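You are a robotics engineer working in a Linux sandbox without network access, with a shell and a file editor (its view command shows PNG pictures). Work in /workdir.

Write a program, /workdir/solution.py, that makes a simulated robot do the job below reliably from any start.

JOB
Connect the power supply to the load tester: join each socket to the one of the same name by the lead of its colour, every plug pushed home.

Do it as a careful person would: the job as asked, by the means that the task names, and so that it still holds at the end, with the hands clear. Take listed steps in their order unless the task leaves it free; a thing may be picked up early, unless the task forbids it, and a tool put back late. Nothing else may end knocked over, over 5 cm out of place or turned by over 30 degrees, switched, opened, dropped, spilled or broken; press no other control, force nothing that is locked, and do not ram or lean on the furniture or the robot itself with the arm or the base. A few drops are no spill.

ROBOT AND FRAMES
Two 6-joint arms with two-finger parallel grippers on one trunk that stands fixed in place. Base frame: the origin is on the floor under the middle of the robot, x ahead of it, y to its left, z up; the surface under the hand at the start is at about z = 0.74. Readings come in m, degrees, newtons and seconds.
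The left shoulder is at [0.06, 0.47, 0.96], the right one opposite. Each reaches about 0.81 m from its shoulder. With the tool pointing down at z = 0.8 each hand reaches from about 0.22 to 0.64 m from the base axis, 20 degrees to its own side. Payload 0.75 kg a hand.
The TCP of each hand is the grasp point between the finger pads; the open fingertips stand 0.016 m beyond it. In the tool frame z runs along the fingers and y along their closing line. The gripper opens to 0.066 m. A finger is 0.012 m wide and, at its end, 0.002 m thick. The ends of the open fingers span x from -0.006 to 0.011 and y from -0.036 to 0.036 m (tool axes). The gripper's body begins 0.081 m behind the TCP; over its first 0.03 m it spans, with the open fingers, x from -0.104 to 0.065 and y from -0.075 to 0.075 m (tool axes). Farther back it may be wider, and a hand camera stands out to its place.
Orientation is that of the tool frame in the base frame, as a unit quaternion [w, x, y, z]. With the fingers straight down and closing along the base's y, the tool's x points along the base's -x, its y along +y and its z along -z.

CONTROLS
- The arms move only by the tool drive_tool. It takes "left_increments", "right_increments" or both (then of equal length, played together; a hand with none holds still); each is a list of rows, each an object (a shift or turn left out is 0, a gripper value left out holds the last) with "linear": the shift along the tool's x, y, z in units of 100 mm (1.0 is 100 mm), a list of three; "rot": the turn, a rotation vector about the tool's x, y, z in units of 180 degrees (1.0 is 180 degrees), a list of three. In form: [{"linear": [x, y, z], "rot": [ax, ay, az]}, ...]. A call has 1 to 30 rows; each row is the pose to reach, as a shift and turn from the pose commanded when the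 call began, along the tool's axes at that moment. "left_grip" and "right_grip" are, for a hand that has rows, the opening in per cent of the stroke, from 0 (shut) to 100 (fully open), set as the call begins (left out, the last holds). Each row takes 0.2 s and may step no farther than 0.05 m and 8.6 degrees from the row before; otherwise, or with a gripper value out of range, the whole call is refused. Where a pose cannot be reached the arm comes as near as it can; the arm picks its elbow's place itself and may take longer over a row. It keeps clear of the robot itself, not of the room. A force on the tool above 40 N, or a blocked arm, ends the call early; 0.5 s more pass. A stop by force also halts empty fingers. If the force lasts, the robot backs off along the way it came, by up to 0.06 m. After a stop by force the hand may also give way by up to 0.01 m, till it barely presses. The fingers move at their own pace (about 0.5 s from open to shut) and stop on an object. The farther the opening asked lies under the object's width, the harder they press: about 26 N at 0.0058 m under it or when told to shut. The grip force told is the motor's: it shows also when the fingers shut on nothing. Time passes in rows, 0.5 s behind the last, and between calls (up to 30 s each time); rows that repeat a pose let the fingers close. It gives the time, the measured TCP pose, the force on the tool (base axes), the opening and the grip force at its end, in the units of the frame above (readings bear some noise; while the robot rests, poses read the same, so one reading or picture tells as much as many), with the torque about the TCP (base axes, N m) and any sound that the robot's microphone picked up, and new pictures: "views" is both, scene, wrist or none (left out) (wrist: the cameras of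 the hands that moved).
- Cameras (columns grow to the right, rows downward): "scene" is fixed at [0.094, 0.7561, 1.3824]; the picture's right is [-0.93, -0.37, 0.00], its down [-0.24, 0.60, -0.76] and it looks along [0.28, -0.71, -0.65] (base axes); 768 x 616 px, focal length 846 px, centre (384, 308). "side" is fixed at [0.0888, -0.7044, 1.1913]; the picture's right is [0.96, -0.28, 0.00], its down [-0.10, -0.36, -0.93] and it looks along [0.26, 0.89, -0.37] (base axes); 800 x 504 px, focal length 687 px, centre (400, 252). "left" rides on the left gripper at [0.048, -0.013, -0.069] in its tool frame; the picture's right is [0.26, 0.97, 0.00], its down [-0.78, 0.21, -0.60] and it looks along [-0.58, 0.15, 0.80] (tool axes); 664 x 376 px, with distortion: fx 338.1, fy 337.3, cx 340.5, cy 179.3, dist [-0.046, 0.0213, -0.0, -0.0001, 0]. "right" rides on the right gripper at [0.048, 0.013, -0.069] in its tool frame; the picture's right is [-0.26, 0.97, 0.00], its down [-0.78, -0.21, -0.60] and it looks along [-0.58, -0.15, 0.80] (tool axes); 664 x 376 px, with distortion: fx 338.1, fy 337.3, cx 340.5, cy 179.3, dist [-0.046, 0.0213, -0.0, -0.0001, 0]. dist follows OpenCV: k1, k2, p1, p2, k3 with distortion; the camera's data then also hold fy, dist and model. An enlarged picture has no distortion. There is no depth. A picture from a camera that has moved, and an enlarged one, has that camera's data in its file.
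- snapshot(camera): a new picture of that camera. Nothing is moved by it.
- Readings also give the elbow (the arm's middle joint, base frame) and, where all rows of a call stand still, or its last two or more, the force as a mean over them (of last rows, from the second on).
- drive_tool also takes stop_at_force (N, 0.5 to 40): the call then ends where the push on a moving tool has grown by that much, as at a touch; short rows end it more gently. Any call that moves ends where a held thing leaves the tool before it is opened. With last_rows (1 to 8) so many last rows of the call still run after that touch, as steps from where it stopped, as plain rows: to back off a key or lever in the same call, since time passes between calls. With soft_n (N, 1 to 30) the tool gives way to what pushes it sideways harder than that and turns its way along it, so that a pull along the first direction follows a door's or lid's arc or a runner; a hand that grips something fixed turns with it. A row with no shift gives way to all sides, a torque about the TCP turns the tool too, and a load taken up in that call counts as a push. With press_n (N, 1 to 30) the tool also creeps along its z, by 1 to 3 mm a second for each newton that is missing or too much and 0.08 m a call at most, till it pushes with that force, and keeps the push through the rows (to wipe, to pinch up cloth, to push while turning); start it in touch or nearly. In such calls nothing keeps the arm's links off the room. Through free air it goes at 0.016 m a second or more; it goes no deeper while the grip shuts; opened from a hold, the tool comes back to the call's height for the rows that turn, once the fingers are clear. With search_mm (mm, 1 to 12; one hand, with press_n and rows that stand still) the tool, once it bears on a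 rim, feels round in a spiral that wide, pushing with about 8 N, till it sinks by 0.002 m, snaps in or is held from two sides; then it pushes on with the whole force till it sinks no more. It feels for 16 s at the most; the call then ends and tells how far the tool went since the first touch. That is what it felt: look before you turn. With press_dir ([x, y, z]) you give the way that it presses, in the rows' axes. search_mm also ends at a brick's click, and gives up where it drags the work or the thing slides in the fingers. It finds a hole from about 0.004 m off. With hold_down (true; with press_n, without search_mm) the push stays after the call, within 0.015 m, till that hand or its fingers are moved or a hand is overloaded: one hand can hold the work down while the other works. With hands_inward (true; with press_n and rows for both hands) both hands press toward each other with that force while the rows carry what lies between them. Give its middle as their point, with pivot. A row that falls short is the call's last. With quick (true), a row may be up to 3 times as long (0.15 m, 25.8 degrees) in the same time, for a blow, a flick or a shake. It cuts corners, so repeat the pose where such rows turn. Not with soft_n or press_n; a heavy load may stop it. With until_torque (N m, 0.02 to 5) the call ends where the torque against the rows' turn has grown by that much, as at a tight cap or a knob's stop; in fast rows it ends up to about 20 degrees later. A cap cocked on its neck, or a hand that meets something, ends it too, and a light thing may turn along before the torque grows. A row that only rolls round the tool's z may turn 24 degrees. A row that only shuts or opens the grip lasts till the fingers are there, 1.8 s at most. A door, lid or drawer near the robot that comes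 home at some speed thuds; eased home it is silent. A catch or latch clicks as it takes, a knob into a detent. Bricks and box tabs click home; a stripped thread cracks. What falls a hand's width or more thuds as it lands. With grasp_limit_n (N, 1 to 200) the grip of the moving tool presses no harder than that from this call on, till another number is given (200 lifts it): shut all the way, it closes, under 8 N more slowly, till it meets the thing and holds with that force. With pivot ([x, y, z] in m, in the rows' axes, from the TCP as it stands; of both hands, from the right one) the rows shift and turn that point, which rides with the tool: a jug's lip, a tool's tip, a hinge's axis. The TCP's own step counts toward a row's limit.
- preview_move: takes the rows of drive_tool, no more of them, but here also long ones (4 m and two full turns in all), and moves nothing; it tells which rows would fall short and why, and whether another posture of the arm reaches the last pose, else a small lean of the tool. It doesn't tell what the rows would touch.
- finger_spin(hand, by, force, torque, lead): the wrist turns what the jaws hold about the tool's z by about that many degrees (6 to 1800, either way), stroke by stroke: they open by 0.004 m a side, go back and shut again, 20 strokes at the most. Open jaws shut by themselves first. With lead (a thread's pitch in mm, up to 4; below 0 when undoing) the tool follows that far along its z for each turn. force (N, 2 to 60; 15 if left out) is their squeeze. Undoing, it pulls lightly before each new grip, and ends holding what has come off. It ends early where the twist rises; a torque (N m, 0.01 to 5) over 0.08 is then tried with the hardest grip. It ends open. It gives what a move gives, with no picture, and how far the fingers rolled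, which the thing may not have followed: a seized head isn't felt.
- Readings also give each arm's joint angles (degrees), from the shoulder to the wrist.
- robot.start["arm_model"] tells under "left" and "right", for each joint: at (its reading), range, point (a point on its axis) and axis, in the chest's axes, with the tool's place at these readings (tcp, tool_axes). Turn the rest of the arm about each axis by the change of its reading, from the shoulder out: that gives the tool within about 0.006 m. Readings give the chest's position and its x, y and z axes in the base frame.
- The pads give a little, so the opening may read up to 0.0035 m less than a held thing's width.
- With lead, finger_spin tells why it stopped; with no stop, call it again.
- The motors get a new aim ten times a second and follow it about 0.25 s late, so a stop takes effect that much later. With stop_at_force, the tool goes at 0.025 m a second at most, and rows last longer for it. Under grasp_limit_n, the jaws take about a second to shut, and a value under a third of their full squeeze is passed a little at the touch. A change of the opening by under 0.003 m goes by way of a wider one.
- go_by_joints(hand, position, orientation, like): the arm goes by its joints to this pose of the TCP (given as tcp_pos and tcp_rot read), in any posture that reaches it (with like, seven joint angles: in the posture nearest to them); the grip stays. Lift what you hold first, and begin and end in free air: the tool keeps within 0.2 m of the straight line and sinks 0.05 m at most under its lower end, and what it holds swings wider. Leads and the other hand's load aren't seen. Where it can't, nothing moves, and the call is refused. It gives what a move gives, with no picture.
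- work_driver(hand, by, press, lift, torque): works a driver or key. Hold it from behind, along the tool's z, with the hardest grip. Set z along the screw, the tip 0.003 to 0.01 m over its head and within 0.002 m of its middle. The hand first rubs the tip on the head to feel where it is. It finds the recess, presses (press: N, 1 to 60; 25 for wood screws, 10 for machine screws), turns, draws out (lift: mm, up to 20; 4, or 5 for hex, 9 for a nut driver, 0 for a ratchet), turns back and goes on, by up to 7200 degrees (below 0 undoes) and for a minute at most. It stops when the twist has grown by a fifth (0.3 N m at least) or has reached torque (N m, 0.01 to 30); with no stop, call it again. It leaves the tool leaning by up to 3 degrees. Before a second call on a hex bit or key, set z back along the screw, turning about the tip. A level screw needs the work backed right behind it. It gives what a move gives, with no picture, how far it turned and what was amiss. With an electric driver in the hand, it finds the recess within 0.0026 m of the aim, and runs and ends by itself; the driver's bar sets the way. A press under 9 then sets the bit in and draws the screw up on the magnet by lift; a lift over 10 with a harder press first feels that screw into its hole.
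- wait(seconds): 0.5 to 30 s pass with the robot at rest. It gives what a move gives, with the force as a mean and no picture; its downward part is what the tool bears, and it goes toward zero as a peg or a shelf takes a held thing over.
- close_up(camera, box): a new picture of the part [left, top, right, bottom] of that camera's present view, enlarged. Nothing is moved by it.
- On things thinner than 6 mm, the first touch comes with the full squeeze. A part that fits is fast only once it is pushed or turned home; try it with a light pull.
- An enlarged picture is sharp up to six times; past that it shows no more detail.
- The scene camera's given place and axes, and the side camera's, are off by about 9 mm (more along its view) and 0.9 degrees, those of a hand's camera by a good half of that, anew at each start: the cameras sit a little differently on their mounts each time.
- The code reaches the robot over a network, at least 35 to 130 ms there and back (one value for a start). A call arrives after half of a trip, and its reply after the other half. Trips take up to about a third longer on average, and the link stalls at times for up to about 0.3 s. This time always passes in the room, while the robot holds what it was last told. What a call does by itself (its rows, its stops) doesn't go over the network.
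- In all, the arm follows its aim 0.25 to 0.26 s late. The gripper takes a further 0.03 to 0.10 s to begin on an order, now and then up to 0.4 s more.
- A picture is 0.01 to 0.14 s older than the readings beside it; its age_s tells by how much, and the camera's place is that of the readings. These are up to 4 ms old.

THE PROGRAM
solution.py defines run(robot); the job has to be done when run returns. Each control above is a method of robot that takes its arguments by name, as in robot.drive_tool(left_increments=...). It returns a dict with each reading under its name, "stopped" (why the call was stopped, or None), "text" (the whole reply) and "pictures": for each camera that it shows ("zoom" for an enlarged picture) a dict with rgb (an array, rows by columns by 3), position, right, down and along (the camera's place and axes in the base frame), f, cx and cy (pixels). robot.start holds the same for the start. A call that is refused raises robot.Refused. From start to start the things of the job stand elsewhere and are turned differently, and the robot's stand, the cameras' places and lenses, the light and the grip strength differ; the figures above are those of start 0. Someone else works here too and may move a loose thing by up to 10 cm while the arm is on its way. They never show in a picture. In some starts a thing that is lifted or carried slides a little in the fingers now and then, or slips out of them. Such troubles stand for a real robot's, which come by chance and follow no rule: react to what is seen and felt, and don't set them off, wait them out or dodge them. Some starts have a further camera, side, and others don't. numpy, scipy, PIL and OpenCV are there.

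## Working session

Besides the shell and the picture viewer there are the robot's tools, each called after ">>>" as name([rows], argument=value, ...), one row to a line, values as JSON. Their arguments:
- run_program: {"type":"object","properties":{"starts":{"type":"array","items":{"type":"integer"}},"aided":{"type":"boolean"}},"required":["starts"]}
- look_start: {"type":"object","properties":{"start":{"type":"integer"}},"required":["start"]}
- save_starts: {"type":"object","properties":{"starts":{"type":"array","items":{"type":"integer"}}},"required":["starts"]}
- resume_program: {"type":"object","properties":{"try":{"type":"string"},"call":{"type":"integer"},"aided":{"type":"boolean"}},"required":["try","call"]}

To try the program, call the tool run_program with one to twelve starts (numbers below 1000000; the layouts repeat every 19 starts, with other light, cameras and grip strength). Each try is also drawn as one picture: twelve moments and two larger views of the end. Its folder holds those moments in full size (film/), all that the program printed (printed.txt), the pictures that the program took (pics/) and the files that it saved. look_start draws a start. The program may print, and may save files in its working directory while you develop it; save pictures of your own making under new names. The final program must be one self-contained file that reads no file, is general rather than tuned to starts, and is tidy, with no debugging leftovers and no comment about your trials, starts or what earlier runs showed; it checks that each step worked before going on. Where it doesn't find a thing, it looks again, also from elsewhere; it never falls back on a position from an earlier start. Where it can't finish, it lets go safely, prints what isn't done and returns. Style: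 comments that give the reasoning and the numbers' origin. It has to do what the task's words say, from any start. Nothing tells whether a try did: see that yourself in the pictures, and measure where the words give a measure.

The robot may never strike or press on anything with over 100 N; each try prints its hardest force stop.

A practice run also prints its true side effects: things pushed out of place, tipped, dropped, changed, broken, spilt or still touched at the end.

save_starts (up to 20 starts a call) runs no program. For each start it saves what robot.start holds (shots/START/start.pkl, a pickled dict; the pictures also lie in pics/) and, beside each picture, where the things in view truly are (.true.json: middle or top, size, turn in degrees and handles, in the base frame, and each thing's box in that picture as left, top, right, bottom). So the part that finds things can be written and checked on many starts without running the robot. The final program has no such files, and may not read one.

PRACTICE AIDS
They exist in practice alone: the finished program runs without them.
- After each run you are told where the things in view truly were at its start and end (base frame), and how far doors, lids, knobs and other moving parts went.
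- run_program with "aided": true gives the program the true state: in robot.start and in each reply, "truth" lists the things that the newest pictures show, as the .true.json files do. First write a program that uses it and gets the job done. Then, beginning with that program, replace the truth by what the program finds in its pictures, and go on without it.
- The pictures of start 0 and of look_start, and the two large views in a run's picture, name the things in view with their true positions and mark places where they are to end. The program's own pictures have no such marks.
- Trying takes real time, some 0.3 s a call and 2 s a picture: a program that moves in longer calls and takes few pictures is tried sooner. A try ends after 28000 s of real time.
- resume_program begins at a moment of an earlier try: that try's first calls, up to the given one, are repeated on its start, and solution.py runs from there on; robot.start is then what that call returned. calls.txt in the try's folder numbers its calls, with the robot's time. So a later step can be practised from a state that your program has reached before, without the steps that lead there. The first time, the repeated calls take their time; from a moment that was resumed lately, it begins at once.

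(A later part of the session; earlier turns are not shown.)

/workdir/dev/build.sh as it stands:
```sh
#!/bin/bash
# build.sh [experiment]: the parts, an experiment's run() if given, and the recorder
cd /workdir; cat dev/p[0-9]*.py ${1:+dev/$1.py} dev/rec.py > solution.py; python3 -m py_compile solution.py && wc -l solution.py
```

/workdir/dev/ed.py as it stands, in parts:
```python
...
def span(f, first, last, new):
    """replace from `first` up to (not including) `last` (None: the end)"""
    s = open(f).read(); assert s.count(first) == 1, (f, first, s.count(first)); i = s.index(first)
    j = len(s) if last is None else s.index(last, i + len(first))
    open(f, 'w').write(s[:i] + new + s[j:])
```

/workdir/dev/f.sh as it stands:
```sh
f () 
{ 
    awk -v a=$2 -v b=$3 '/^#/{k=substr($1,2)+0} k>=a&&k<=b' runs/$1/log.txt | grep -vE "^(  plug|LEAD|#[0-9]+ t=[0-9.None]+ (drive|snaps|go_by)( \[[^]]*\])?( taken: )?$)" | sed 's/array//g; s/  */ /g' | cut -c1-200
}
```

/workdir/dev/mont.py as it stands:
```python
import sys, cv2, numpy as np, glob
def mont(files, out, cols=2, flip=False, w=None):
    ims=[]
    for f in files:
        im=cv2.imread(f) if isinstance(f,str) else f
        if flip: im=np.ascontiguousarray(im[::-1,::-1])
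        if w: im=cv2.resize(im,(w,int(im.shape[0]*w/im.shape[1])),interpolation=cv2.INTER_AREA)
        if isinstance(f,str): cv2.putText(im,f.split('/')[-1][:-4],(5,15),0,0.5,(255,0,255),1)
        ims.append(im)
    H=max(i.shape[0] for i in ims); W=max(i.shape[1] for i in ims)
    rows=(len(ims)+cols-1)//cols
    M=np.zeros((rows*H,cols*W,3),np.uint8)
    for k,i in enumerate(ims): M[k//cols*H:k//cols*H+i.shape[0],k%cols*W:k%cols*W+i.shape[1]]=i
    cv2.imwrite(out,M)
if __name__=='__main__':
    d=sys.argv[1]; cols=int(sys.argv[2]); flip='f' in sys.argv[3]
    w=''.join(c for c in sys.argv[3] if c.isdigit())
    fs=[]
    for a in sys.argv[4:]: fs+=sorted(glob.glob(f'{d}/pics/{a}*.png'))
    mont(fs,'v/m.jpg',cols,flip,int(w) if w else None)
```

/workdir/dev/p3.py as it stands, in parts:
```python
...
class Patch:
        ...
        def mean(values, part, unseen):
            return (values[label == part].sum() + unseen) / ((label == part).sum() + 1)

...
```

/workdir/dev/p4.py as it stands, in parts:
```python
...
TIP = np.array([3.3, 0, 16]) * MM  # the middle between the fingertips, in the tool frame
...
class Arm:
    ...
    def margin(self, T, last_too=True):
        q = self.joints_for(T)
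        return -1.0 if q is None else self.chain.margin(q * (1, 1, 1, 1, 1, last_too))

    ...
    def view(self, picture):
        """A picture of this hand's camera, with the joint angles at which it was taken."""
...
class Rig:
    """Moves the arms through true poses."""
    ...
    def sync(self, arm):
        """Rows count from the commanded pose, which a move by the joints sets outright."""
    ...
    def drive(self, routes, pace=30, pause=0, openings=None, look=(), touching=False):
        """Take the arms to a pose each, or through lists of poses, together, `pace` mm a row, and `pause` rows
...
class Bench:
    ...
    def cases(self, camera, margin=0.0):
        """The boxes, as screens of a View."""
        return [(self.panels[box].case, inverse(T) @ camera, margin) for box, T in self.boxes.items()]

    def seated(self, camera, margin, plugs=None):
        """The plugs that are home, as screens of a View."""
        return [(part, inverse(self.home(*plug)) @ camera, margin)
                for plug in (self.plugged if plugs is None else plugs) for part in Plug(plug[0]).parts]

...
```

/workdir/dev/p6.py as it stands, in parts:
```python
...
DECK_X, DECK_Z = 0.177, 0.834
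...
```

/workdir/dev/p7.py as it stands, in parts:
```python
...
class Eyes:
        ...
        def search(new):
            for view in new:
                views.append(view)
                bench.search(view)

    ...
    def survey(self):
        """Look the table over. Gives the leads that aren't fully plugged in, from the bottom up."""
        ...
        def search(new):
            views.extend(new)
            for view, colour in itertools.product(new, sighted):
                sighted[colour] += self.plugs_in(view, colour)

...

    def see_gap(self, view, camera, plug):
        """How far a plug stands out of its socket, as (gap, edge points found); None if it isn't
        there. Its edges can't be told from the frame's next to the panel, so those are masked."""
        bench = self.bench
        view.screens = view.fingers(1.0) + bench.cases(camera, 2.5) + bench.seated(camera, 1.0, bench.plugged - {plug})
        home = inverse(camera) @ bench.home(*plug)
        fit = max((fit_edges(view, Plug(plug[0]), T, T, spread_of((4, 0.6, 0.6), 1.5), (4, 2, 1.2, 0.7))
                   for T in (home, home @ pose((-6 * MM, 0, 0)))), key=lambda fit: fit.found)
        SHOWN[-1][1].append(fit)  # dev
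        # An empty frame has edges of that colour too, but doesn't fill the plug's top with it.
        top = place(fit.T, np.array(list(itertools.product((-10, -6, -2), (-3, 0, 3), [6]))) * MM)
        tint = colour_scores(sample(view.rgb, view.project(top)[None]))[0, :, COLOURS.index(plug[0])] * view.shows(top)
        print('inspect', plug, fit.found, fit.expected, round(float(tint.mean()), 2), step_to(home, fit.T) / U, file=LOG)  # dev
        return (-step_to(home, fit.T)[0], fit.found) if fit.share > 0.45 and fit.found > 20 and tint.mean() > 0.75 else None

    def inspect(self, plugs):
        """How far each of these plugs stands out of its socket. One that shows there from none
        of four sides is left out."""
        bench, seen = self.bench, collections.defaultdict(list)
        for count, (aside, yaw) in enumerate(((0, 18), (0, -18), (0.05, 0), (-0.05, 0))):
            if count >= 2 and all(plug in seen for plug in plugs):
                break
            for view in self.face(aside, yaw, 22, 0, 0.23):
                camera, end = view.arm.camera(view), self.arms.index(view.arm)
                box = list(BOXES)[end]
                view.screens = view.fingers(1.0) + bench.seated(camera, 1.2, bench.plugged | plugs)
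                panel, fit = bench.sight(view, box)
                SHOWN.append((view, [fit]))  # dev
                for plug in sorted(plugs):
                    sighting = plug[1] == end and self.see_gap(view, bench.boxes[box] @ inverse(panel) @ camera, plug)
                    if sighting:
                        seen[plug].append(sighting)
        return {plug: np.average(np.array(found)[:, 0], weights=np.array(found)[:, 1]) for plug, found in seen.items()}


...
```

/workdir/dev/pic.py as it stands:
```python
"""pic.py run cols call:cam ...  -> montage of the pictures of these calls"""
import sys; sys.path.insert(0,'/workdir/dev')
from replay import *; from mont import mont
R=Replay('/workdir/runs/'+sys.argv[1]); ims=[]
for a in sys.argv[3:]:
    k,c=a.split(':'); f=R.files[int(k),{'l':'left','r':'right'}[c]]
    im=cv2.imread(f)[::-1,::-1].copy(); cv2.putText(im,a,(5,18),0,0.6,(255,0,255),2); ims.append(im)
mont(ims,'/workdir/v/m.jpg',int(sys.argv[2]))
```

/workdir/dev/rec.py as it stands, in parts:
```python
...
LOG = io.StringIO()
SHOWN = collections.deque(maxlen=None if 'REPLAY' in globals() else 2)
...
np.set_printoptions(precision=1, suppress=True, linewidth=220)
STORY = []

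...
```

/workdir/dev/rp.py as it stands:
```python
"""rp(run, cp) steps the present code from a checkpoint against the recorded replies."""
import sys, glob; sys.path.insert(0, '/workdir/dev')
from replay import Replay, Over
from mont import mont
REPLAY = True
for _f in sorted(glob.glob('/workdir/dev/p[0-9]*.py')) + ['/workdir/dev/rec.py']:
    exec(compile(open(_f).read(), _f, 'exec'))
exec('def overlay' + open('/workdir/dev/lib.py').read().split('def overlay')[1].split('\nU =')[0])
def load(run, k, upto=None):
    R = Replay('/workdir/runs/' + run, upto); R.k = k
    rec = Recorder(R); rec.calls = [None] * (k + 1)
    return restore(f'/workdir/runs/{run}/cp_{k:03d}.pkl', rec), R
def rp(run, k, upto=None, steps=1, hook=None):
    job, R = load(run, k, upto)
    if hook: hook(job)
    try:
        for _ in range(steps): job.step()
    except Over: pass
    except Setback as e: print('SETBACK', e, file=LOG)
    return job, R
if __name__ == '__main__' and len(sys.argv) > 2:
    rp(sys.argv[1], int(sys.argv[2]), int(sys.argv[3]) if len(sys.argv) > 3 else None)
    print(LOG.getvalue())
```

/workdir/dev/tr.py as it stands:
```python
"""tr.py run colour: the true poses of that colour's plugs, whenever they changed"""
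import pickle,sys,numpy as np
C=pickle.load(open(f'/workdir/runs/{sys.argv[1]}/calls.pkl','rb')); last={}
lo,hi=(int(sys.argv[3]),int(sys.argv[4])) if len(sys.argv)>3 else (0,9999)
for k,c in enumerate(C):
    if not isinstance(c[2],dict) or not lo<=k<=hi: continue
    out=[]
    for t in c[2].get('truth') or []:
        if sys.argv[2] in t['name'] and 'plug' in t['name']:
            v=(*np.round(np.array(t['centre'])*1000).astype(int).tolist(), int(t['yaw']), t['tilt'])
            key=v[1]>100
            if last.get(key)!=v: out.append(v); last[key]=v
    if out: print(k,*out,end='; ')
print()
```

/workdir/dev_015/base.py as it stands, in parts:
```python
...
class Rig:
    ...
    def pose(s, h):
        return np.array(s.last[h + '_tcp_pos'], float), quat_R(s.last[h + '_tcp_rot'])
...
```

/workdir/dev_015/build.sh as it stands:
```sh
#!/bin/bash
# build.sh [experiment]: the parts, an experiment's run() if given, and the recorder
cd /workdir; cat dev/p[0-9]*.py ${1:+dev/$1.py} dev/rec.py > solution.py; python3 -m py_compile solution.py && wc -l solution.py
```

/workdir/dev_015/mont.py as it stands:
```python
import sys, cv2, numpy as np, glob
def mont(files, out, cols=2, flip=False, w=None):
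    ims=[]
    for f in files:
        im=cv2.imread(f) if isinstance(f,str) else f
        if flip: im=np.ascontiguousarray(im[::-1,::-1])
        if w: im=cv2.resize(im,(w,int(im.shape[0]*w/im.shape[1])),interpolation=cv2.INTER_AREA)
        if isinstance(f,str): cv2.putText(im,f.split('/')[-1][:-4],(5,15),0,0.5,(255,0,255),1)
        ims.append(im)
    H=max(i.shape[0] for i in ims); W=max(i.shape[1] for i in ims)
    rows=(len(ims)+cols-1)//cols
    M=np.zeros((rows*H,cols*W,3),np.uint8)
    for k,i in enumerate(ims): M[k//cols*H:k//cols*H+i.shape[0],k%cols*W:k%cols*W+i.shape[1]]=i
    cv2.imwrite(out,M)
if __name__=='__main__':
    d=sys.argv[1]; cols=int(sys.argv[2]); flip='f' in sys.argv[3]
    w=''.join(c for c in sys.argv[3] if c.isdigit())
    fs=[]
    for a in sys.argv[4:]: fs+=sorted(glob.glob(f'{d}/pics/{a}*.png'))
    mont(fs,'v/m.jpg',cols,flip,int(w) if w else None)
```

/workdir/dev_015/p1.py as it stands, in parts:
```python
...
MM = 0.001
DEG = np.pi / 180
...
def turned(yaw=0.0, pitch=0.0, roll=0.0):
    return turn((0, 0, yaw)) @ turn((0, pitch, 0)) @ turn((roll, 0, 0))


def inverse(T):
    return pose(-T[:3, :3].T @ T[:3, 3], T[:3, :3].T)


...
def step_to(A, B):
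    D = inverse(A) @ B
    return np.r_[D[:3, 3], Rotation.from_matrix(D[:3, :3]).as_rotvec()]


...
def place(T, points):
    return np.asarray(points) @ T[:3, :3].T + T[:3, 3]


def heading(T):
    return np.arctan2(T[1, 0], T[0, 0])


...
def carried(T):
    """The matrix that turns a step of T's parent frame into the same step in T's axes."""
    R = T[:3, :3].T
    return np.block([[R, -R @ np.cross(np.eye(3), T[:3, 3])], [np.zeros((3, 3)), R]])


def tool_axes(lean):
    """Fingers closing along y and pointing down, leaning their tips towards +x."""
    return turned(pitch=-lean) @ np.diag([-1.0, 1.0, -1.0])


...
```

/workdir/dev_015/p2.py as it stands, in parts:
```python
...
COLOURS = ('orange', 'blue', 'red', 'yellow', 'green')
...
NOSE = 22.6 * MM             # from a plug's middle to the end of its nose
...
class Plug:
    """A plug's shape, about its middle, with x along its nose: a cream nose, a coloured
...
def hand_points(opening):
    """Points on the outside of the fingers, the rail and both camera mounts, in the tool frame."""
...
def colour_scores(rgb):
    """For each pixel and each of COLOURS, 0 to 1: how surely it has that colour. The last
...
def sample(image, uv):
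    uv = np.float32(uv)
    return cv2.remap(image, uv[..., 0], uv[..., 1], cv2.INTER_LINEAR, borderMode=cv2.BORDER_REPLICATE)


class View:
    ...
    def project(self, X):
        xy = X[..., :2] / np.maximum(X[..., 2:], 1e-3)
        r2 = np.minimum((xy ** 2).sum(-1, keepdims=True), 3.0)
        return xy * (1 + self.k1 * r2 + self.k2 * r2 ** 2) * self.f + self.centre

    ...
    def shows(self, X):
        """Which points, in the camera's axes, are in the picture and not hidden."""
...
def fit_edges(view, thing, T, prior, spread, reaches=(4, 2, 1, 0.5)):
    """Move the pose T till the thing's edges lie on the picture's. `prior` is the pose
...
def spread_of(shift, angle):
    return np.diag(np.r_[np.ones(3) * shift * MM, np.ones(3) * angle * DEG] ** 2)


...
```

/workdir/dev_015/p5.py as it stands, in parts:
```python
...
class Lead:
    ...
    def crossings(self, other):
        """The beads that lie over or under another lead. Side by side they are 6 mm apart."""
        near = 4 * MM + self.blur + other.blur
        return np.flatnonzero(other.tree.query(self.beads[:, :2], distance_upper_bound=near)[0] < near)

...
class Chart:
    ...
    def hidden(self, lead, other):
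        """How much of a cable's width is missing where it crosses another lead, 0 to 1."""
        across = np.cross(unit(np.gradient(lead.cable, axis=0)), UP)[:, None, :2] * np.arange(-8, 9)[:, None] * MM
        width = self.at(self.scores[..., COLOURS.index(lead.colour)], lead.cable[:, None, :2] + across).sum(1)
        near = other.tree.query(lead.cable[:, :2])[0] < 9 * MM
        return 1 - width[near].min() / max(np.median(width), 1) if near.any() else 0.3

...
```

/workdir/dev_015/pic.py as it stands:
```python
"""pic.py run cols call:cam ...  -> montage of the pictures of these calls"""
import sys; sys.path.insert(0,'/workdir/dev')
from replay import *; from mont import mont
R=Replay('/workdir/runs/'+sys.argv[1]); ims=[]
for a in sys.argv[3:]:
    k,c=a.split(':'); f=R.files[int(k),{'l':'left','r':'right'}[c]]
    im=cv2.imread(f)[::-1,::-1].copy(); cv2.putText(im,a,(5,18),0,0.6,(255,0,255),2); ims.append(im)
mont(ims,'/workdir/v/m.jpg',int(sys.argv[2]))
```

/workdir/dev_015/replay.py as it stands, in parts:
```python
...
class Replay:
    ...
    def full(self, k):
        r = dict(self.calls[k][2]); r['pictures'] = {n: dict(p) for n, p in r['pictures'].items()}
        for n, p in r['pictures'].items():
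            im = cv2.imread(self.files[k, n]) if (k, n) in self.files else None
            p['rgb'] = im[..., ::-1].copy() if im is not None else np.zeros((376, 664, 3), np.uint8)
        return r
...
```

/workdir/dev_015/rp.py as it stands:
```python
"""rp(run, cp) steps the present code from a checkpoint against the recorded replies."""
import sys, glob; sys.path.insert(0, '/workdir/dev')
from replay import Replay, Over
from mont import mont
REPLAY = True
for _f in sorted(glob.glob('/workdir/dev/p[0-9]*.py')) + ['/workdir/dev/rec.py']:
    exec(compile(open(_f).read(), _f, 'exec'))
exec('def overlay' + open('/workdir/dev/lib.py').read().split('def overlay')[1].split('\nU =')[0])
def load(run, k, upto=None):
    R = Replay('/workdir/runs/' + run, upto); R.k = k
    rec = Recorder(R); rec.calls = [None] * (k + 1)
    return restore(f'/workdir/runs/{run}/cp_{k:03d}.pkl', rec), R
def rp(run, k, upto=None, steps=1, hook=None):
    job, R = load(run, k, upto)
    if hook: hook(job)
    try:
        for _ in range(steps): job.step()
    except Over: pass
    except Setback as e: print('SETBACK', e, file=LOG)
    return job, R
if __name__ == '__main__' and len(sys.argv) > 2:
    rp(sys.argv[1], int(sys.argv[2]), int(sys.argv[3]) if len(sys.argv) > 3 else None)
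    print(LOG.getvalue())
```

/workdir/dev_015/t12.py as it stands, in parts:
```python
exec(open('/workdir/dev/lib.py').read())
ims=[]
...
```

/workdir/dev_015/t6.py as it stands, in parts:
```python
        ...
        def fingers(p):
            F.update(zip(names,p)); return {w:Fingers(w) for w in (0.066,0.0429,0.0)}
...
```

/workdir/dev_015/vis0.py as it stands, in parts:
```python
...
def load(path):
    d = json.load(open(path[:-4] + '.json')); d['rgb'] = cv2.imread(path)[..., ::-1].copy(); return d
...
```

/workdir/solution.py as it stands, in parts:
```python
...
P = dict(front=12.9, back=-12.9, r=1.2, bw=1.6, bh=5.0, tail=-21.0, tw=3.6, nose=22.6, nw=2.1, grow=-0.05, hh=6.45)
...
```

```bash
cd /workdir; grep -E "^#(9[5-9]|10[0-2]|14[4-7]) " runs/016_start0/log.txt | cut -c1-60; source dev/f.sh; f 016_start3 76 112 | grep -vE "^(push \[(9|11|13|15|17)|nose)" | head -60
```

```text
#95 t=250.8 drive ['right', 'left']
#96 t=269.6 drive
#97 t=270.4 drive ['right', 'left']
#98 t=272.2 drive ['right', 'left']
#99 t=273.6 drive
#100 t=274.6 drive
#101 t=276.2 drive
#102 t=277.6 drive
#144 t=401.1 drive ['right', 'left']
#145 t=402.5 drive ['right', 'left']
#146 t=404.4 drive
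#147 t=405.8 drive stopped: stopped in row 5 (left hand): th
down left [ 1.1 -0.1 -0.1 0. 0. 0.1] [462.1 333.4 746.5] [-2.1 1.4 0.8]
down right [ 0.2 0.3 0.7 0.1 0.1 -0.2] [340.6 -72.9 740.7] [2.8 3.6 6.7]
shut left 25.0 [ 0.8 1.2 -0.2 6.1 0.3 2.9]
shut right 25.3 [-0.4 -0.4 1.6 6.2 0. 1.8]
held left 82 99 [ 0.1 -0.3 0.1 1.8 -0.4 1. ] tip [-2.8 0.3 -1.9] lean 23.9
socket 59 65 [-1. 0.4 1. 0.3 0. -0.1]
held left 93 105 [-0.2 0. 0.1 0.8 0.2 0.9] tip [-2.6 0.3 -2.1] lean 24.1
socket 47 55 [-1.1 0.4 0.8 0.2 0. -0.1]
try red 0 0.4 2.0 [-3.2 1.4 1.6]
push [7 0 0] [-0.9 0.1 1.6] [-8.7 -1.1 0.2] False
#93 t=273.2 drive heard: snap
push [16 0 0] [ 7.1 -0.9 1.3] [-19.5 3.8 5.8] True
push [0 0 0] [ 6.8 -1. 1.2] [ 2.3 -2.8 -1.8] True
HOME red 0 left 0.4 2.0 [ 6.8 -1. 1.2]
held right 113 125 [-0.3 0. -0.5 0.2 -2.2 0.3] tip [-1.4 -0. -3. ] lean 15.8
socket 7 71 [0. 0. 0. 0. 0. 0.]
held right 106 125 [ 0.1 -0. -0. 0.2 -0.2 0.1] tip [-1.5 -0. -3. ] lean 15.6
socket 4 61 [0. 0. 0. 0. 0. 0.]
try red 1 -0.4 2.0 [-5.7 1.6 -0.5]
push [7 0 0] [-5.2 2.5 -1. ] [-16.4 -3.6 3.7] False
push [0 0 0] [-5.9 2.8 -1.4] [-0.6 1. -2.7] False
push [-1 0 0] [-8.8 4.2 -0.3] [ 1.6 1.9 -1.9] False
held right 104 125 [-0. -0. -0.1 -0. 0.3 0. ] tip [-1.5 -0. -3. ] lean 15.9
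socket 5 67 [0. 0. 0. 0. 0. 0.]
held right 103 125 [-0. 0. 0.1 -0. -0.1 0.1] tip [-1.4 -0. -3. ] lean 15.8
socket 7 61 [0. 0. 0. 0. 0. 0.]
try red 1 -0.4 3.0 [-6.1 -0.1 1.3]
push [7 0 0] [-5.7 0.7 0.6] [-15.2 -1.6 1.5] False
```

```bash
cd /workdir; grep -E "^#(9[6-9]|10[0-9]) .*right" runs/016_start3/log.txt | cut -c1-60;  python3 dev/pic.py 016_start0 2 97:l 98:l; cp v/m.jpg v/a.jpg; python3 dev/pic.py 016_start3 2 98:r 99:r; python3 -c "
import cv2,numpy as np; cv2.imwrite('v/m.jpg',np.vstack([cv2.imread('v/a.jpg'),cv2.imread('v/m.jpg')]))"; python3 dev/tr.py 016_start3 red 96 112
```

```text
#98 t=280.0 drive ['right']
#99 t=281.3 drive ['right']
#107 t=292.9 drive ['right']
#108 t=294.3 drive ['right']
96 (457, 143, 766, -90, 91) (432, -177, 770, -89, 91); 98 (437, -177, 773, -89, 91); 99 (445, -178, 773, -89, 88); 100 (448, -176, 772, -89, 88); 101 (448, -175, 770, -89, 88); 102 (449, -174, 770, -88, 87); 103 (449, -174, 769, -88, 88); 104 (457, 143, 766, -89, 91) (448, -174, 769, -89, 88); 105 (446, -172, 770, -89, 88); 106 (443, -177, 774, -89, 88); 107 (440, -177, 775, -89, 88); 108 (448, -178, 774, -90, 88); 109 (448, -177, 773, -90, 88); 110 (448, -177, 772, -90, 88); 111 (448, -176, 772, -89, 87); 112 (449, -176, 770, -89, 87); 
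```

View /workdir/v/m.jpg

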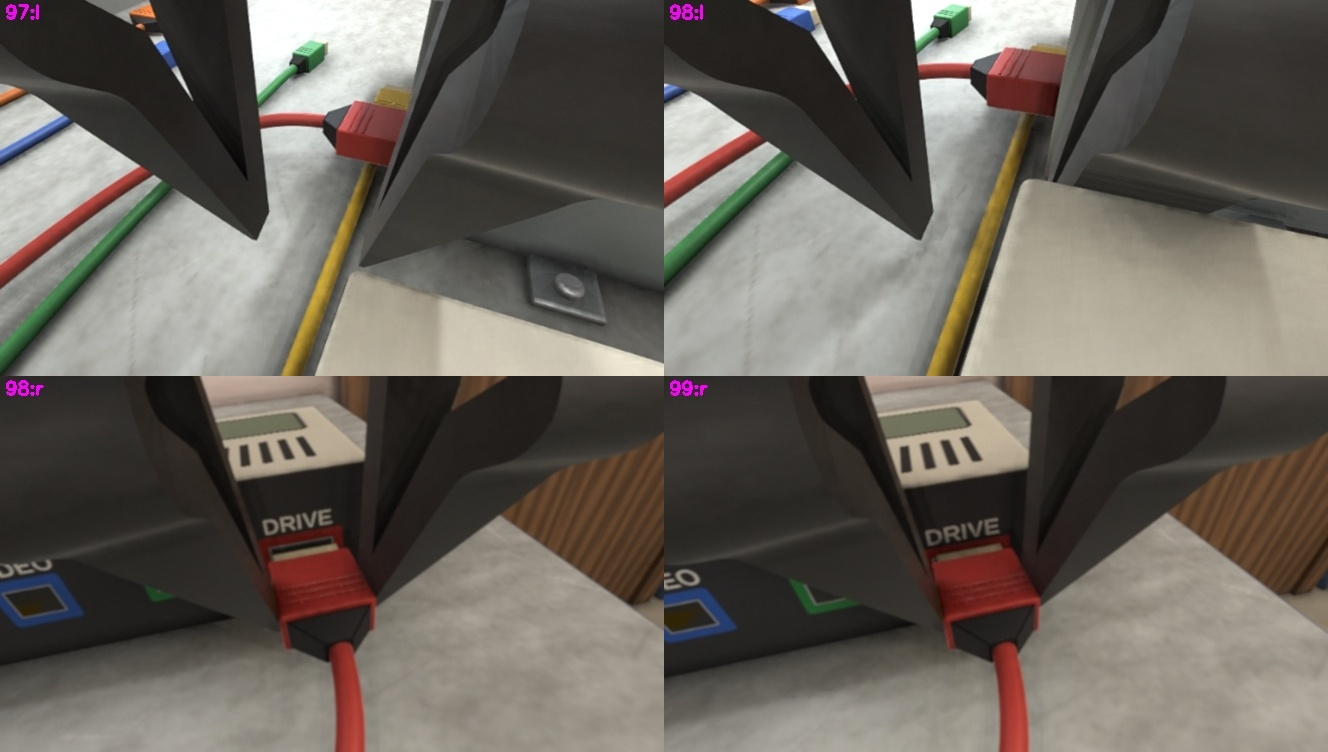

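```bash
cd /workdir; source dev/f.sh; f 016_start10 218 232 | head -24; grep -l preview_move runs/*/solution.py | head; python3 - <<'EOF'
import pickle,glob
for f in sorted(glob.glob('/workdir/runs/*/calls.pkl')):
    C=pickle.load(open(f,'rb')); P=[c for c in C if c[0]=='preview_move']
    if P: print(f,len(P)); print([p[2]['text'][:700] for p in P if 'body' in p[2]['text']][:1], P[0][2].keys()); break
EOF
```

```text
held right 58 133 [ 2. -0.5 0.4 1.8 0. -0.2] tip [-5.7 0.5 0.1] lean 35.3
socket 44 45 [-0.5 -0.5 0.5 -0. 0. -0.1]
nose [-18.2 0.9 0.8]
held right 63 133 [ 2. -0.5 0.4 1.9 -0.2 -0.2] tip [-5.7 0.5 0.1] lean 35.1
socket 41 41 [-0.5 -0.5 0.4 -0. 0. -0.1]
nose [-7.1 -3.3 -1.4]
try orange 1 -0.4 2.0 [-2.9 -0.8 0. ]
push [7 0 0] [ 1.4 -2.2 0.6] [-10.2 -4.9 2.6] False
push [9. 0. 0.] [ 2.2 -1.1 1.1] [-8.1 4.8 3.8] False
push [11. 0. 0.] [ 4. -1.3 0.9] [-15.3 -4.5 4.6] False
push [13. 0. 0.] [ 4.6 -1.5 0.3] [-19.7 -8.3 3.4] False
push [15. 0. 0.] [ 7.2 -2.9 0.1] [-15.1 -2.2 1.2] False
push [17. 0. 0.] [ 9. -2.4 -0.1] [-20. -4.8 3.1] False
#228 t=514.6 drive stopped: stopped in row 5 (right hand): the arm was blocked; the commanded pose is now the measured one heard: snap
SETBACK stopped in row 5 (right hand): the arm was blocked; the commanded pose is now the measured one
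#229 t=516.8 drive heard: pop
runs/006_start3/solution.py
runs/012_start5/solution.py
runs/013_start1/solution.py
runs/013_start12/solution.py
runs/013_start4/solution.py
runs/013_start7/solution.py
runs/013_start8/solution.py
runs/013_start9/solution.py
/workdir/runs/012_start5/calls.pkl 66
["left hand would fall short: row 13, 14, 15, 16, 17, 18, 19, 20, 21, 22, 23, 24, 25, 26, 27, 28, 29, 30 (row 13: the arm would meet the robot's body; short by 0.003 m and 0.0 degrees; no clear posture reaches the last pose from here)"] dict_keys(['stopped', 'text', 'left hand would fall short', 'truth', 'pictures'])
```

```bash
cd /workdir; cat > dev/e20.py <<'EOF'


def run(robot):
    rig = Rig(robot); rng = np.random.default_rng(1); out = []
    for arm in rig.arms: rig.sync(arm)
    rig.drive({arm: pose((0.33, s * 0.22, 0.88), tool_axes(0)) for arm, s in zip(rig.arms, (1, -1))}, openings=dict.fromkeys(rig.arms, 0.03))
    while len(out) < 500:
        k = rng.integers(2); arm, s = rig.arms[k], 1 - 2 * k
        y = rng.uniform(0.1, 0.38) if k == 0 else rng.uniform(-0.26, -0.03)
        z = 0.74 + rng.choice([0, 0, 0.02, 0.045, 0.07])
        lean, roll, rev, yaw = rng.uniform(-14, 36), rng.uniform(-35, 35), rng.random() < 0.35, s * 90 + rng.uniform(-25, 25)
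        if rng.random() < 0.12: yaw = s * rng.uniform(0, 70)
        R = turned(yaw * DEG) @ turned(rev * np.pi, 0, roll * DEG) @ tool_axes(lean * DEG)
        T = lambda x: pose((x, y, z)) @ pose(-R @ TIP, R)
        X = place(T(0), hand_points(0.03)); low = X[:, 2] < DECK_Z + 0.012
        guess = DECK_X - X[low, 0].min()
        xs = guess + 0.048 - 0.003 * np.arange(30)
        if min(arm.margin(T(xs[0])), arm.margin(T(xs[18]))) < 0: continue
        rows = [{'linear': (st[:3] * 10).tolist(), 'rot': (st[3:] / np.pi).tolist()} for st in (step_to(arm.command, T(x)) for x in xs)]
        try: r = robot.preview_move(**{arm.hand + '_increments': rows})
        except robot.Refused as e: r = {'text': 'REFUSED ' + str(e)}
        out.append((k, T(0), xs, (y, z, yaw, lean, roll, rev), r['text']))
    pickle.dump(out, open('probe.pkl', 'wb'))
EOF
bash dev/build.sh e20
```

```text
2097 solution.py
```

>>> run_program(starts=[4], aided=true)

```text
start 4: the program ran to its end; ended at 76 s after 503 calls; force stops 0; side effects: none; picture: runs/017_start4/film.png
truly, at the start (base frame, m): orange test lead middle [0.266, 0.095, 0.744]; orange block plug middle [0.265, 0.316, 0.746], turned 0.0 degrees; orange block plug middle [0.266, -0.126, 0.746], turned -180.0 degrees; blue test lead middle [0.409, 0.131, 0.744]; blue block plug middle [0.49, 0.336, 0.746], turned -21.0 degrees; blue block plug middle [0.318, -0.07, 0.746], turned 153.0 degrees; red test lead middle [0.374, 0.004, 0.746]; red block plug middle [0.365, 0.224, 0.746], turned 1.0 degrees; red block plug middle [0.397, -0.216, 0.746], turned -171.0 degrees; yellow test lead middle [0.476, 0.123, 0.748]; yellow block plug middle [0.419, 0.336, 0.747], turned 18.0 degrees; yellow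 block plug middle [0.508, -0.094, 0.747], turned -177.0 degrees; green test lead middle [0.486, 0.031, 0.744]; green block plug middle [0.487, 0.251, 0.746], turned 6.0 degrees; green block plug middle [0.459, -0.188, 0.746], turned 171.0 degrees
truly, at the end (base frame, m): orange test lead middle [0.266, 0.095, 0.744]; orange block plug middle [0.265, 0.316, 0.746], turned 0.0 degrees; orange block plug middle [0.266, -0.126, 0.746], turned -180.0 degrees; blue test lead middle [0.409, 0.131, 0.744]; blue block plug middle [0.49, 0.336, 0.746], turned -21.0 degrees; blue block plug middle [0.318, -0.07, 0.746], turned 153.0 degrees; red test lead middle [0.374, 0.004, 0.746]; red block plug middle [0.365, 0.224, 0.746], turned 1.0 degrees; red block plug middle [0.397, -0.216, 0.746], turned -171.0 degrees; yellow test lead middle [0.476, 0.123, 0.748]; yellow block plug middle [0.419, 0.336, 0.747], turned 18.0 degrees; yellow block plug middle [0.508, -0.094, 0.747], turned -177.0 degrees; green test lead middle [0.486, 0.031, 0.744]; green block plug middle [0.487, 0.251, 0.746], turned 6.0 degrees; green block plug middle [0.459, -0.188, 0.746], turned 171.0 degrees; one key cap middle [0.55, 0.488, 0.754], turned -90.0 degrees
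```

```bash
cd /workdir; export OMP_NUM_THREADS=1 OPENBLAS_NUM_THREADS=1; cat > dev/t23.py <<'EOF'
exec(open('/workdir/dev/lib.py').read())
import re
D=pickle.load(open('runs/017_start4/probe.pkl','rb'))
print(collections.Counter(re.sub(r'[\d.]+','',t.split('(')[-1].split(';')[0])[:60] if '(' in t else t[:60] for *_,t in D))
rows=[]
for k,T0,xs,p,t in D:
    m=re.search(r"\(row (\d+): the arm would meet the robot's body; short by ([\d.]+)",t)
    if m: 
        i=int(m[1])-1; rows.append((k,T0,xs[i]+0.003,i,p,xs[0]-0.048))
print(len(rows))
A=np.array([(k,*p,i,(x-g)/MM) for k,T0,x,i,p,g in rows])
pickle.dump(rows,open('/tmp/rows.pkl','wb'))
im=np.full((420,1500,3),255,np.uint8)
for c,(col,lo,hi,name) in enumerate(((1,-.3,.4,'y'),(2,.73,.82,'z'),(4,-15,37,'lean'),(5,-36,36,'roll'),(3,-120,120,'yaw'))):
    cv2.line(im,(c*300,260),(c*300+280,260),(0,0,0)); cv2.putText(im,name,(c*300+5,15),0,0.6,(0,0,0))
    for d in range(-30,51,10): cv2.line(im,(c*300,260-d*5),(c*300+280,260-d*5),(220,220,220))
    for a in A:
        v=a[col]*((1-2*a[0])*(1-2*a[6]) if name=='roll' else 1)
        cv2.circle(im,(int(c*300+280*(v-lo)/(hi-lo)),int(260-5*a[8])),2,(255*int(a[0]),0,255*int(a[6])),-1)
cv2.imwrite('v/m.jpg',im)
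EOF
python3 dev/t23.py
```

```text
Counter({"row : the arm would meet the robot's body": 441, ' is at the shoulder)': 51, 'every row is in reach': 6, "row : the arm can't take that pose from this posture": 2})
441
```

View /workdir/v/m.jpg

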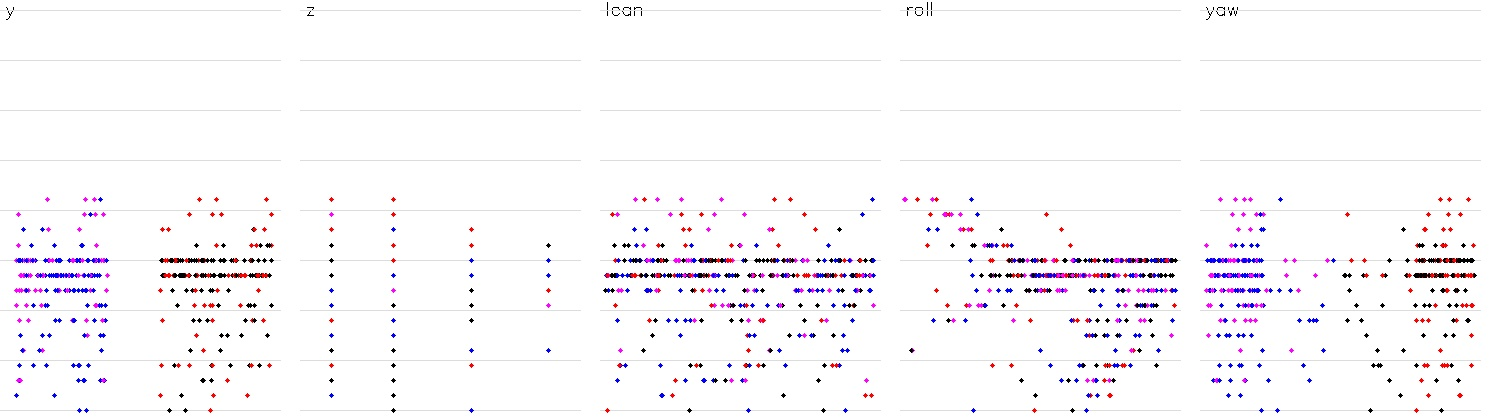

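```bash
cd /workdir; export OMP_NUM_THREADS=1 OPENBLAS_NUM_THREADS=1; cat > dev/t24.py <<'EOF'
exec(open('/workdir/dev/lib.py').read())
rows=pickle.load(open('/tmp/rows.pkl','rb'))
for top in (72,85,95,105,115):
  for hw in (22,30):
    for dz in (0.834,0.84):
        pts=np.r_[hand_points(0.03),np.array(list(itertools.product((-hw,hw),np.linspace(-75,75,16),np.linspace(-72,-top,4))))*MM]
        res=[]
        for k,T0,x,i,p,g in rows:
            X=place(T0,pts); low=X[:,2]<dz
            res.append((x-(DECK_X-X[low,0].min()))/MM if low.any() else 0)
        print(top,hw,dz,np.percentile(res,[2,10,50,90,98,100]).round(1))
EOF
python3 dev/t24.py
```

```text
72 22 0.834 [-14.8  -3.8   0.    4.2  12.   20.2]
72 22 0.84 [-24.  -12.   -2.1   2.    9.5  12. ]
72 30 0.834 [-19.6  -7.8  -0.1   3.7   9.7  20.2]
72 30 0.84 [-30.1 -15.1  -2.4   1.5   9.   12. ]
85 22 0.834 [-14.8  -4.3  -0.    3.5   6.5  20.2]
85 22 0.84 [-24.  -12.   -2.2   0.8   4.8  11.6]
85 30 0.834 [-19.6  -7.8  -0.5   3.1   6.5  20.2]
85 30 0.84 [-30.1 -15.1  -2.9   0.7   3.5  11.6]
95 22 0.834 [-14.8  -3.9  -0.4   2.9   6.5  20.2]
95 22 0.84 [-24.  -12.   -2.5   0.2   1.9  11.6]
95 30 0.834 [-19.6  -8.1  -1.    2.3   6.5  20.2]
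95 30 0.84 [-30.1 -15.1  -3.    0.1   1.9  11.6]
105 22 0.834 [-14.8  -5.7  -0.5   2.9   6.5  20.2]
105 22 0.84 [-24.  -12.   -3.    0.1   1.9  11.6]
105 30 0.834 [-19.6  -8.7  -1.1   2.3   6.5  20.2]
105 30 0.84 [-30.1 -15.1  -3.    0.    1.9  11.6]
115 22 0.834 [-14.8  -6.   -0.2   3.    6.5  20.2]
115 22 0.84 [-24.  -12.   -3.    0.2   1.9  11.6]
115 30 0.834 [-19.6  -9.3  -1.    2.3   6.5  20.2]
115 30 0.84 [-30.1 -15.1  -3.    0.1   1.9  11.6]
```

```bash
cd /workdir; export OMP_NUM_THREADS=1 OPENBLAS_NUM_THREADS=1; cat > dev/t25.py <<'EOF'
import sys; A=sys.argv[1:]; sys.argv=['x']; exec(open('/workdir/dev/rp.py').read())
for a in A:
    run,k=a.split(':'); job,R=load(run,int(k)); pile=job.eyes.survey(); ch=job.eyes.chart
    print(a,'pile',[l.colour for l in pile])
    for p,q in itertools.permutations(pile,2):
        if len(p.crossings(q)): d=q.tree.query(p.cable[:,:2])[0]; print('  ',p.colour,q.colour,round(float(ch.hidden(p,q)),2),'min d',round(d.min()/MM,1),(d<4*MM).sum(), (d<9*MM).sum())
EOF
ls runs/016_start1 | grep cp_ | tr '\n' ' '; python3 dev/t25.py 016_start1:148 016_start1:178 016_start1:198 016_start1:235
```

```text
cp_000.pkl cp_030.pkl cp_043.pkl cp_072.pkl cp_112.pkl cp_148.pkl cp_178.pkl cp_198.pkl cp_217.pkl cp_235.pkl cp_252.pkl cp_267.pkl cp_290.pkl cp_311.pkl cp_331.pkl cp_351.pkl cp_372.pkl cp_391.pkl cp_411.pkl cp_430.pkl 016_start1:148 pile ['orange', 'yellow', 'green']
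016_start1:178 pile ['yellow', 'green', 'orange']
   yellow orange 1.0 min d 1.5 2 5
   green orange 1.0 min d 0.3 12 26
   orange yellow 0.05 min d 1.5 2 5
   orange green 0.28 min d 0.7 4 17
016_start1:198 pile ['yellow', 'green', 'orange']
   yellow orange 1.0 min d 1.3 1 5
   green orange 1.0 min d 0.6 14 26
   orange yellow 0.11 min d 1.3 2 4
   orange green 0.25 min d 0.6 5 15
016_start1:235 pile ['yellow', 'green', 'orange']
   yellow orange 1.0 min d 1.4 2 4
   green orange 1.0 min d 0.6 7 17
   orange yellow 0.06 min d 1.4 2 5
   orange green 0.2 min d 0.6 7 15
```

```bash
cd /workdir; python3 - <<'EOF'
import sys; sys.path.insert(0,'dev'); from ed import *
span('dev/p7.py', '    def see_gap(self', '    def inspect(self', '''    def see_gap(self, view, camera, plug):
        """How far a plug stands out of its socket, as (gap, edge points found); None if it isn't
        there. Its edges can't be told from the frame's next to the panel, so those are masked.
        A plug has play to turn about its nose, and its cable draws it towards the other box."""
        bench, (colour, end) = self.bench, plug
        view.screens = view.fingers(1.0) + bench.cases(camera, 2.5) + bench.seated(camera, 1.0, bench.plugged - {plug})
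        home, lever = inverse(camera) @ bench.home(*plug), pose((NOSE, 0, 0))
        spread = carried(inverse(lever)) @ spread_of((3, 0.6, 0.6), (2, 3, 4)) @ carried(inverse(lever)).T
        guesses = [home @ lever @ pose((-out * MM, 0, 0), turned((1 - 2 * end) * yaw * DEG)) @ inverse(lever)
                   for out, yaw in ((1, 0), (3, 9), (6, 0))]
        fit = max((fit_edges(view, Plug(colour), T, T, spread, (4, 2, 1.2, 0.7)) for T in guesses), key=lambda fit: fit.found)
        # An empty frame has edges of that colour too, but doesn't fill the plug's top with it.
        top = place(fit.T, np.array(list(itertools.product((-10, -6, -2), (-3, 0, 3), [6]))) * MM)
        tint = colour_scores(sample(view.rgb, view.project(top)[None]))[0, :, COLOURS.index(colour)] * view.shows(top)
        SHOWN[-1][1].append(fit)  # dev
        print('inspect', plug, fit.found, fit.expected, round(float(tint.mean()), 2), step_to(home, fit.T) / U, file=LOG)  # dev
        if 'REPLAY' in globals(): SEEN.append((plug, fit.found, fit.share, tint.mean(), inverse(home) @ fit.T))  # dev
        if fit.share > 0.45 and fit.found > 20 and tint.mean() > 0.75:
            return -(inverse(home) @ fit.T)[0, 3], fit.found
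        return None

''')
sub('dev/rec.py', 'STORY = []', 'STORY, SEEN = [], []')
EOF
cat > dev/t26.py <<'EOF'
import sys; A=sys.argv[1:]; sys.argv=['x']; exec(open('/workdir/dev/rp.py').read())
res=[]
for run in A:
    k=max(int(f[-7:-4]) for f in glob.glob(f'runs/{run}/cp_*.pkl')); SEEN.clear()
    job,R=load(run,k)
    try: job.eyes.inspect(set(job.bench.plugged))
    except Over: pass
    T={}
    for c in R.calls[k:]:
        for t in c[2].get('truth') or []:
            if 'plug' in t['name']:
                col=t['name'].split()[0]; e=min((0,1),key=lambda e:abs(job.bench.home(col,e)[1,3]-t['centre'][1])); T[col,e]=t
    for p in sorted(T):
        S=[s for s in SEEN if s[0]==p and s[2]>0.45 and s[1]>20 and s[3]>0.75]
        w=[s[1] for s in S]
        if S:
            v=np.average([(-s[4][0,3]/MM,s[4][1,3]/MM,heading(s[4])/DEG) for s in S],0,w); res.append((7-T[p]['centre'][0]*1000%50,T[p]['yaw']+90,*v))
        print(f"{p[0][0]}{p[1]} {7-T[p]['centre'][0]*1000%50:.0f}/{T[p]['yaw']+90:.0f}:",*(f'{-s[4][0,3]/MM:.1f}/{heading(s[4])/DEG:.0f}' for s in S),end=' | ')
    print()
res=np.array(res); res=res[np.abs(res[:,1])<20]; print('gap err',(res[:,2]-res[:,0]).mean(),(res[:,2]-res[:,0]).std(),'yaw err',(res[:,4]-res[:,1]).std())
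EOF
export OMP_NUM_THREADS=1 OPENBLAS_NUM_THREADS=1; python3 dev/t26.py 016_start0 016_start3 016_start7 016_start10 015_start9
```

```text
b0 0/0: 0.5/1 1.5/0 | b1 0/0: 2.9/-0 1.6/-1 | g0 0/2: 3.7/4 3.3/1 | g1 0/-4: 3.0/-5 2.0/-6 | o0 0/0: 1.1/-1 -0.6/-1 | o1 0/0: 1.4/-0 | r0 1/6: 4.7/6 5.2/1 | r1 2/-12: 5.5/-12 4.1/-13 | y0 0/0: 2.5/2 6.4/-0 | y1 0/1: 3.9/2 3.4/-0 | 
b0 1/-1: 1.0/-0 2.4/-0 | b1 0/0: 4.4/0 1.2/-0 | g0 0/0: 2.1/2 3.1/-1 | g1 0/-1: 5.2/-3 2.6/-4 | o0 0/0: 1.4/0 -0.2/0 | o1 1/2: 2.3/0 | r0 0/1: 4.1/2 0.5/1 | r1 0/-1: 1.1/-0 2.1/-3 | y0 0/0: 3.3/2 2.9/0 | y1 0/0: 4.6/0 3.4/0 | 
b0 1/4: 1.3/4 1.5/4 | b1 0/-3: 3.1/-3 3.9/-4 | g0 0/103: 3.2/3 4.0/-1 | g1 0/61: 1.9/-3 2.1/-4 | o0 1/-1: 1.2/-1 0.2/-1 | o1 0/1: 1.6/0 | r0 0/1: 4.0/1 1.5/1 | r1 0/0: 1.5/-1 2.1/-2 | y0 0/0: 2.0/1 4.2/2 | y1 0/0: 3.8/1 2.5/-2 | 
b0 1/2: 2.6/2 1.9/3 | b1 0/0: 2.3/-1 1.0/-2 | g0 0/1: 4.9/4 3.8/-1 | g1 0/-1: 2.9/-3 1.8/-4 | o0 1/2: 2.0/2 -1.8/1 | o1 0/0: 1.6/-0 | r0 1/4: 5.8/4 3.2/3 | r1 1/-6: 3.1/-7 | y0 0/0: 4.2/1 | y1 0/0: 3.3/1 3.2/-1 | 
b0 1/6: 2.2/7 2.3/5 | b1 0/-2: 2.5/-1 1.2/-2 | g0 0/75: 2.8/2 3.0/-0 | g1 0/74: 1.5/-4 1.9/-3 | o0 1/-1: 2.4/-1 0.9/-0 | o1 1/1: 2.6/1 | r0 1/4: 4.8/5 0.5/5 | r1 1/-5: 3.0/-5 | y0 0/0: 2.6/2 4.5/0 | y1 0/-1: 3.8/1 2.9/-1 | 
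gap err 2.2862207273554294 1.2543882306115666 yaw err 0.9609002864472935
```

```bash
cd /workdir; ls; wc -l dev/*.py | tail -50; cat dev/build.sh
```

```text
__pycache__
dev
dev_015
pics
runs
shots
solution.py
start0
v
    11 dev/e9.py
     8 dev/ed.py
    18 dev/holds.py
    28 dev/lib.py
    20 dev/mont.py
   237 dev/old_p2.py
   309 dev/old_p4.py
   152 dev/old_p5.py
   266 dev/old_p6.py
    56 dev/old_panelfit.py
   148 dev/p1.py
   363 dev/p2.py
    72 dev/p3.py
   367 dev/p4.py
   131 dev/p5.py
   280 dev/p6.py
   378 dev/p7.py
   230 dev/p8.py
     8 dev/pic.py
   111 dev/rec.py
    36 dev/replay.py
    23 dev/rp.py
    17 dev/t1.py
    33 dev/t10.py
    20 dev/t11.py
    22 dev/t12.py
    10 dev/t13.py
    10 dev/t14.py
    24 dev/t15.py
    35 dev/t16.py
    30 dev/t17.py
    12 dev/t18.py
    27 dev/t2.py
     5 dev/t20.py
    16 dev/t21.py
     5 dev/t22.py
    20 dev/t23.py
    11 dev/t24.py
     6 dev/t25.py
    20 dev/t26.py
    19 dev/t3.py
    10 dev/t4.py
    12 dev/t5.py
    49 dev/t6.py
    15 dev/t7.py
    41 dev/t8.py
     8 dev/t9.py
    14 dev/tr.py
    41 dev/vis0.py
  4348 total
#!/bin/bash
# build.sh [experiment]: the parts, an experiment's run() if given, and the recorder
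cd /workdir; cat dev/p[0-9]*.py ${1:+dev/$1.py} dev/rec.py > solution.py; python3 -m py_compile solution.py && wc -l solution.py
```

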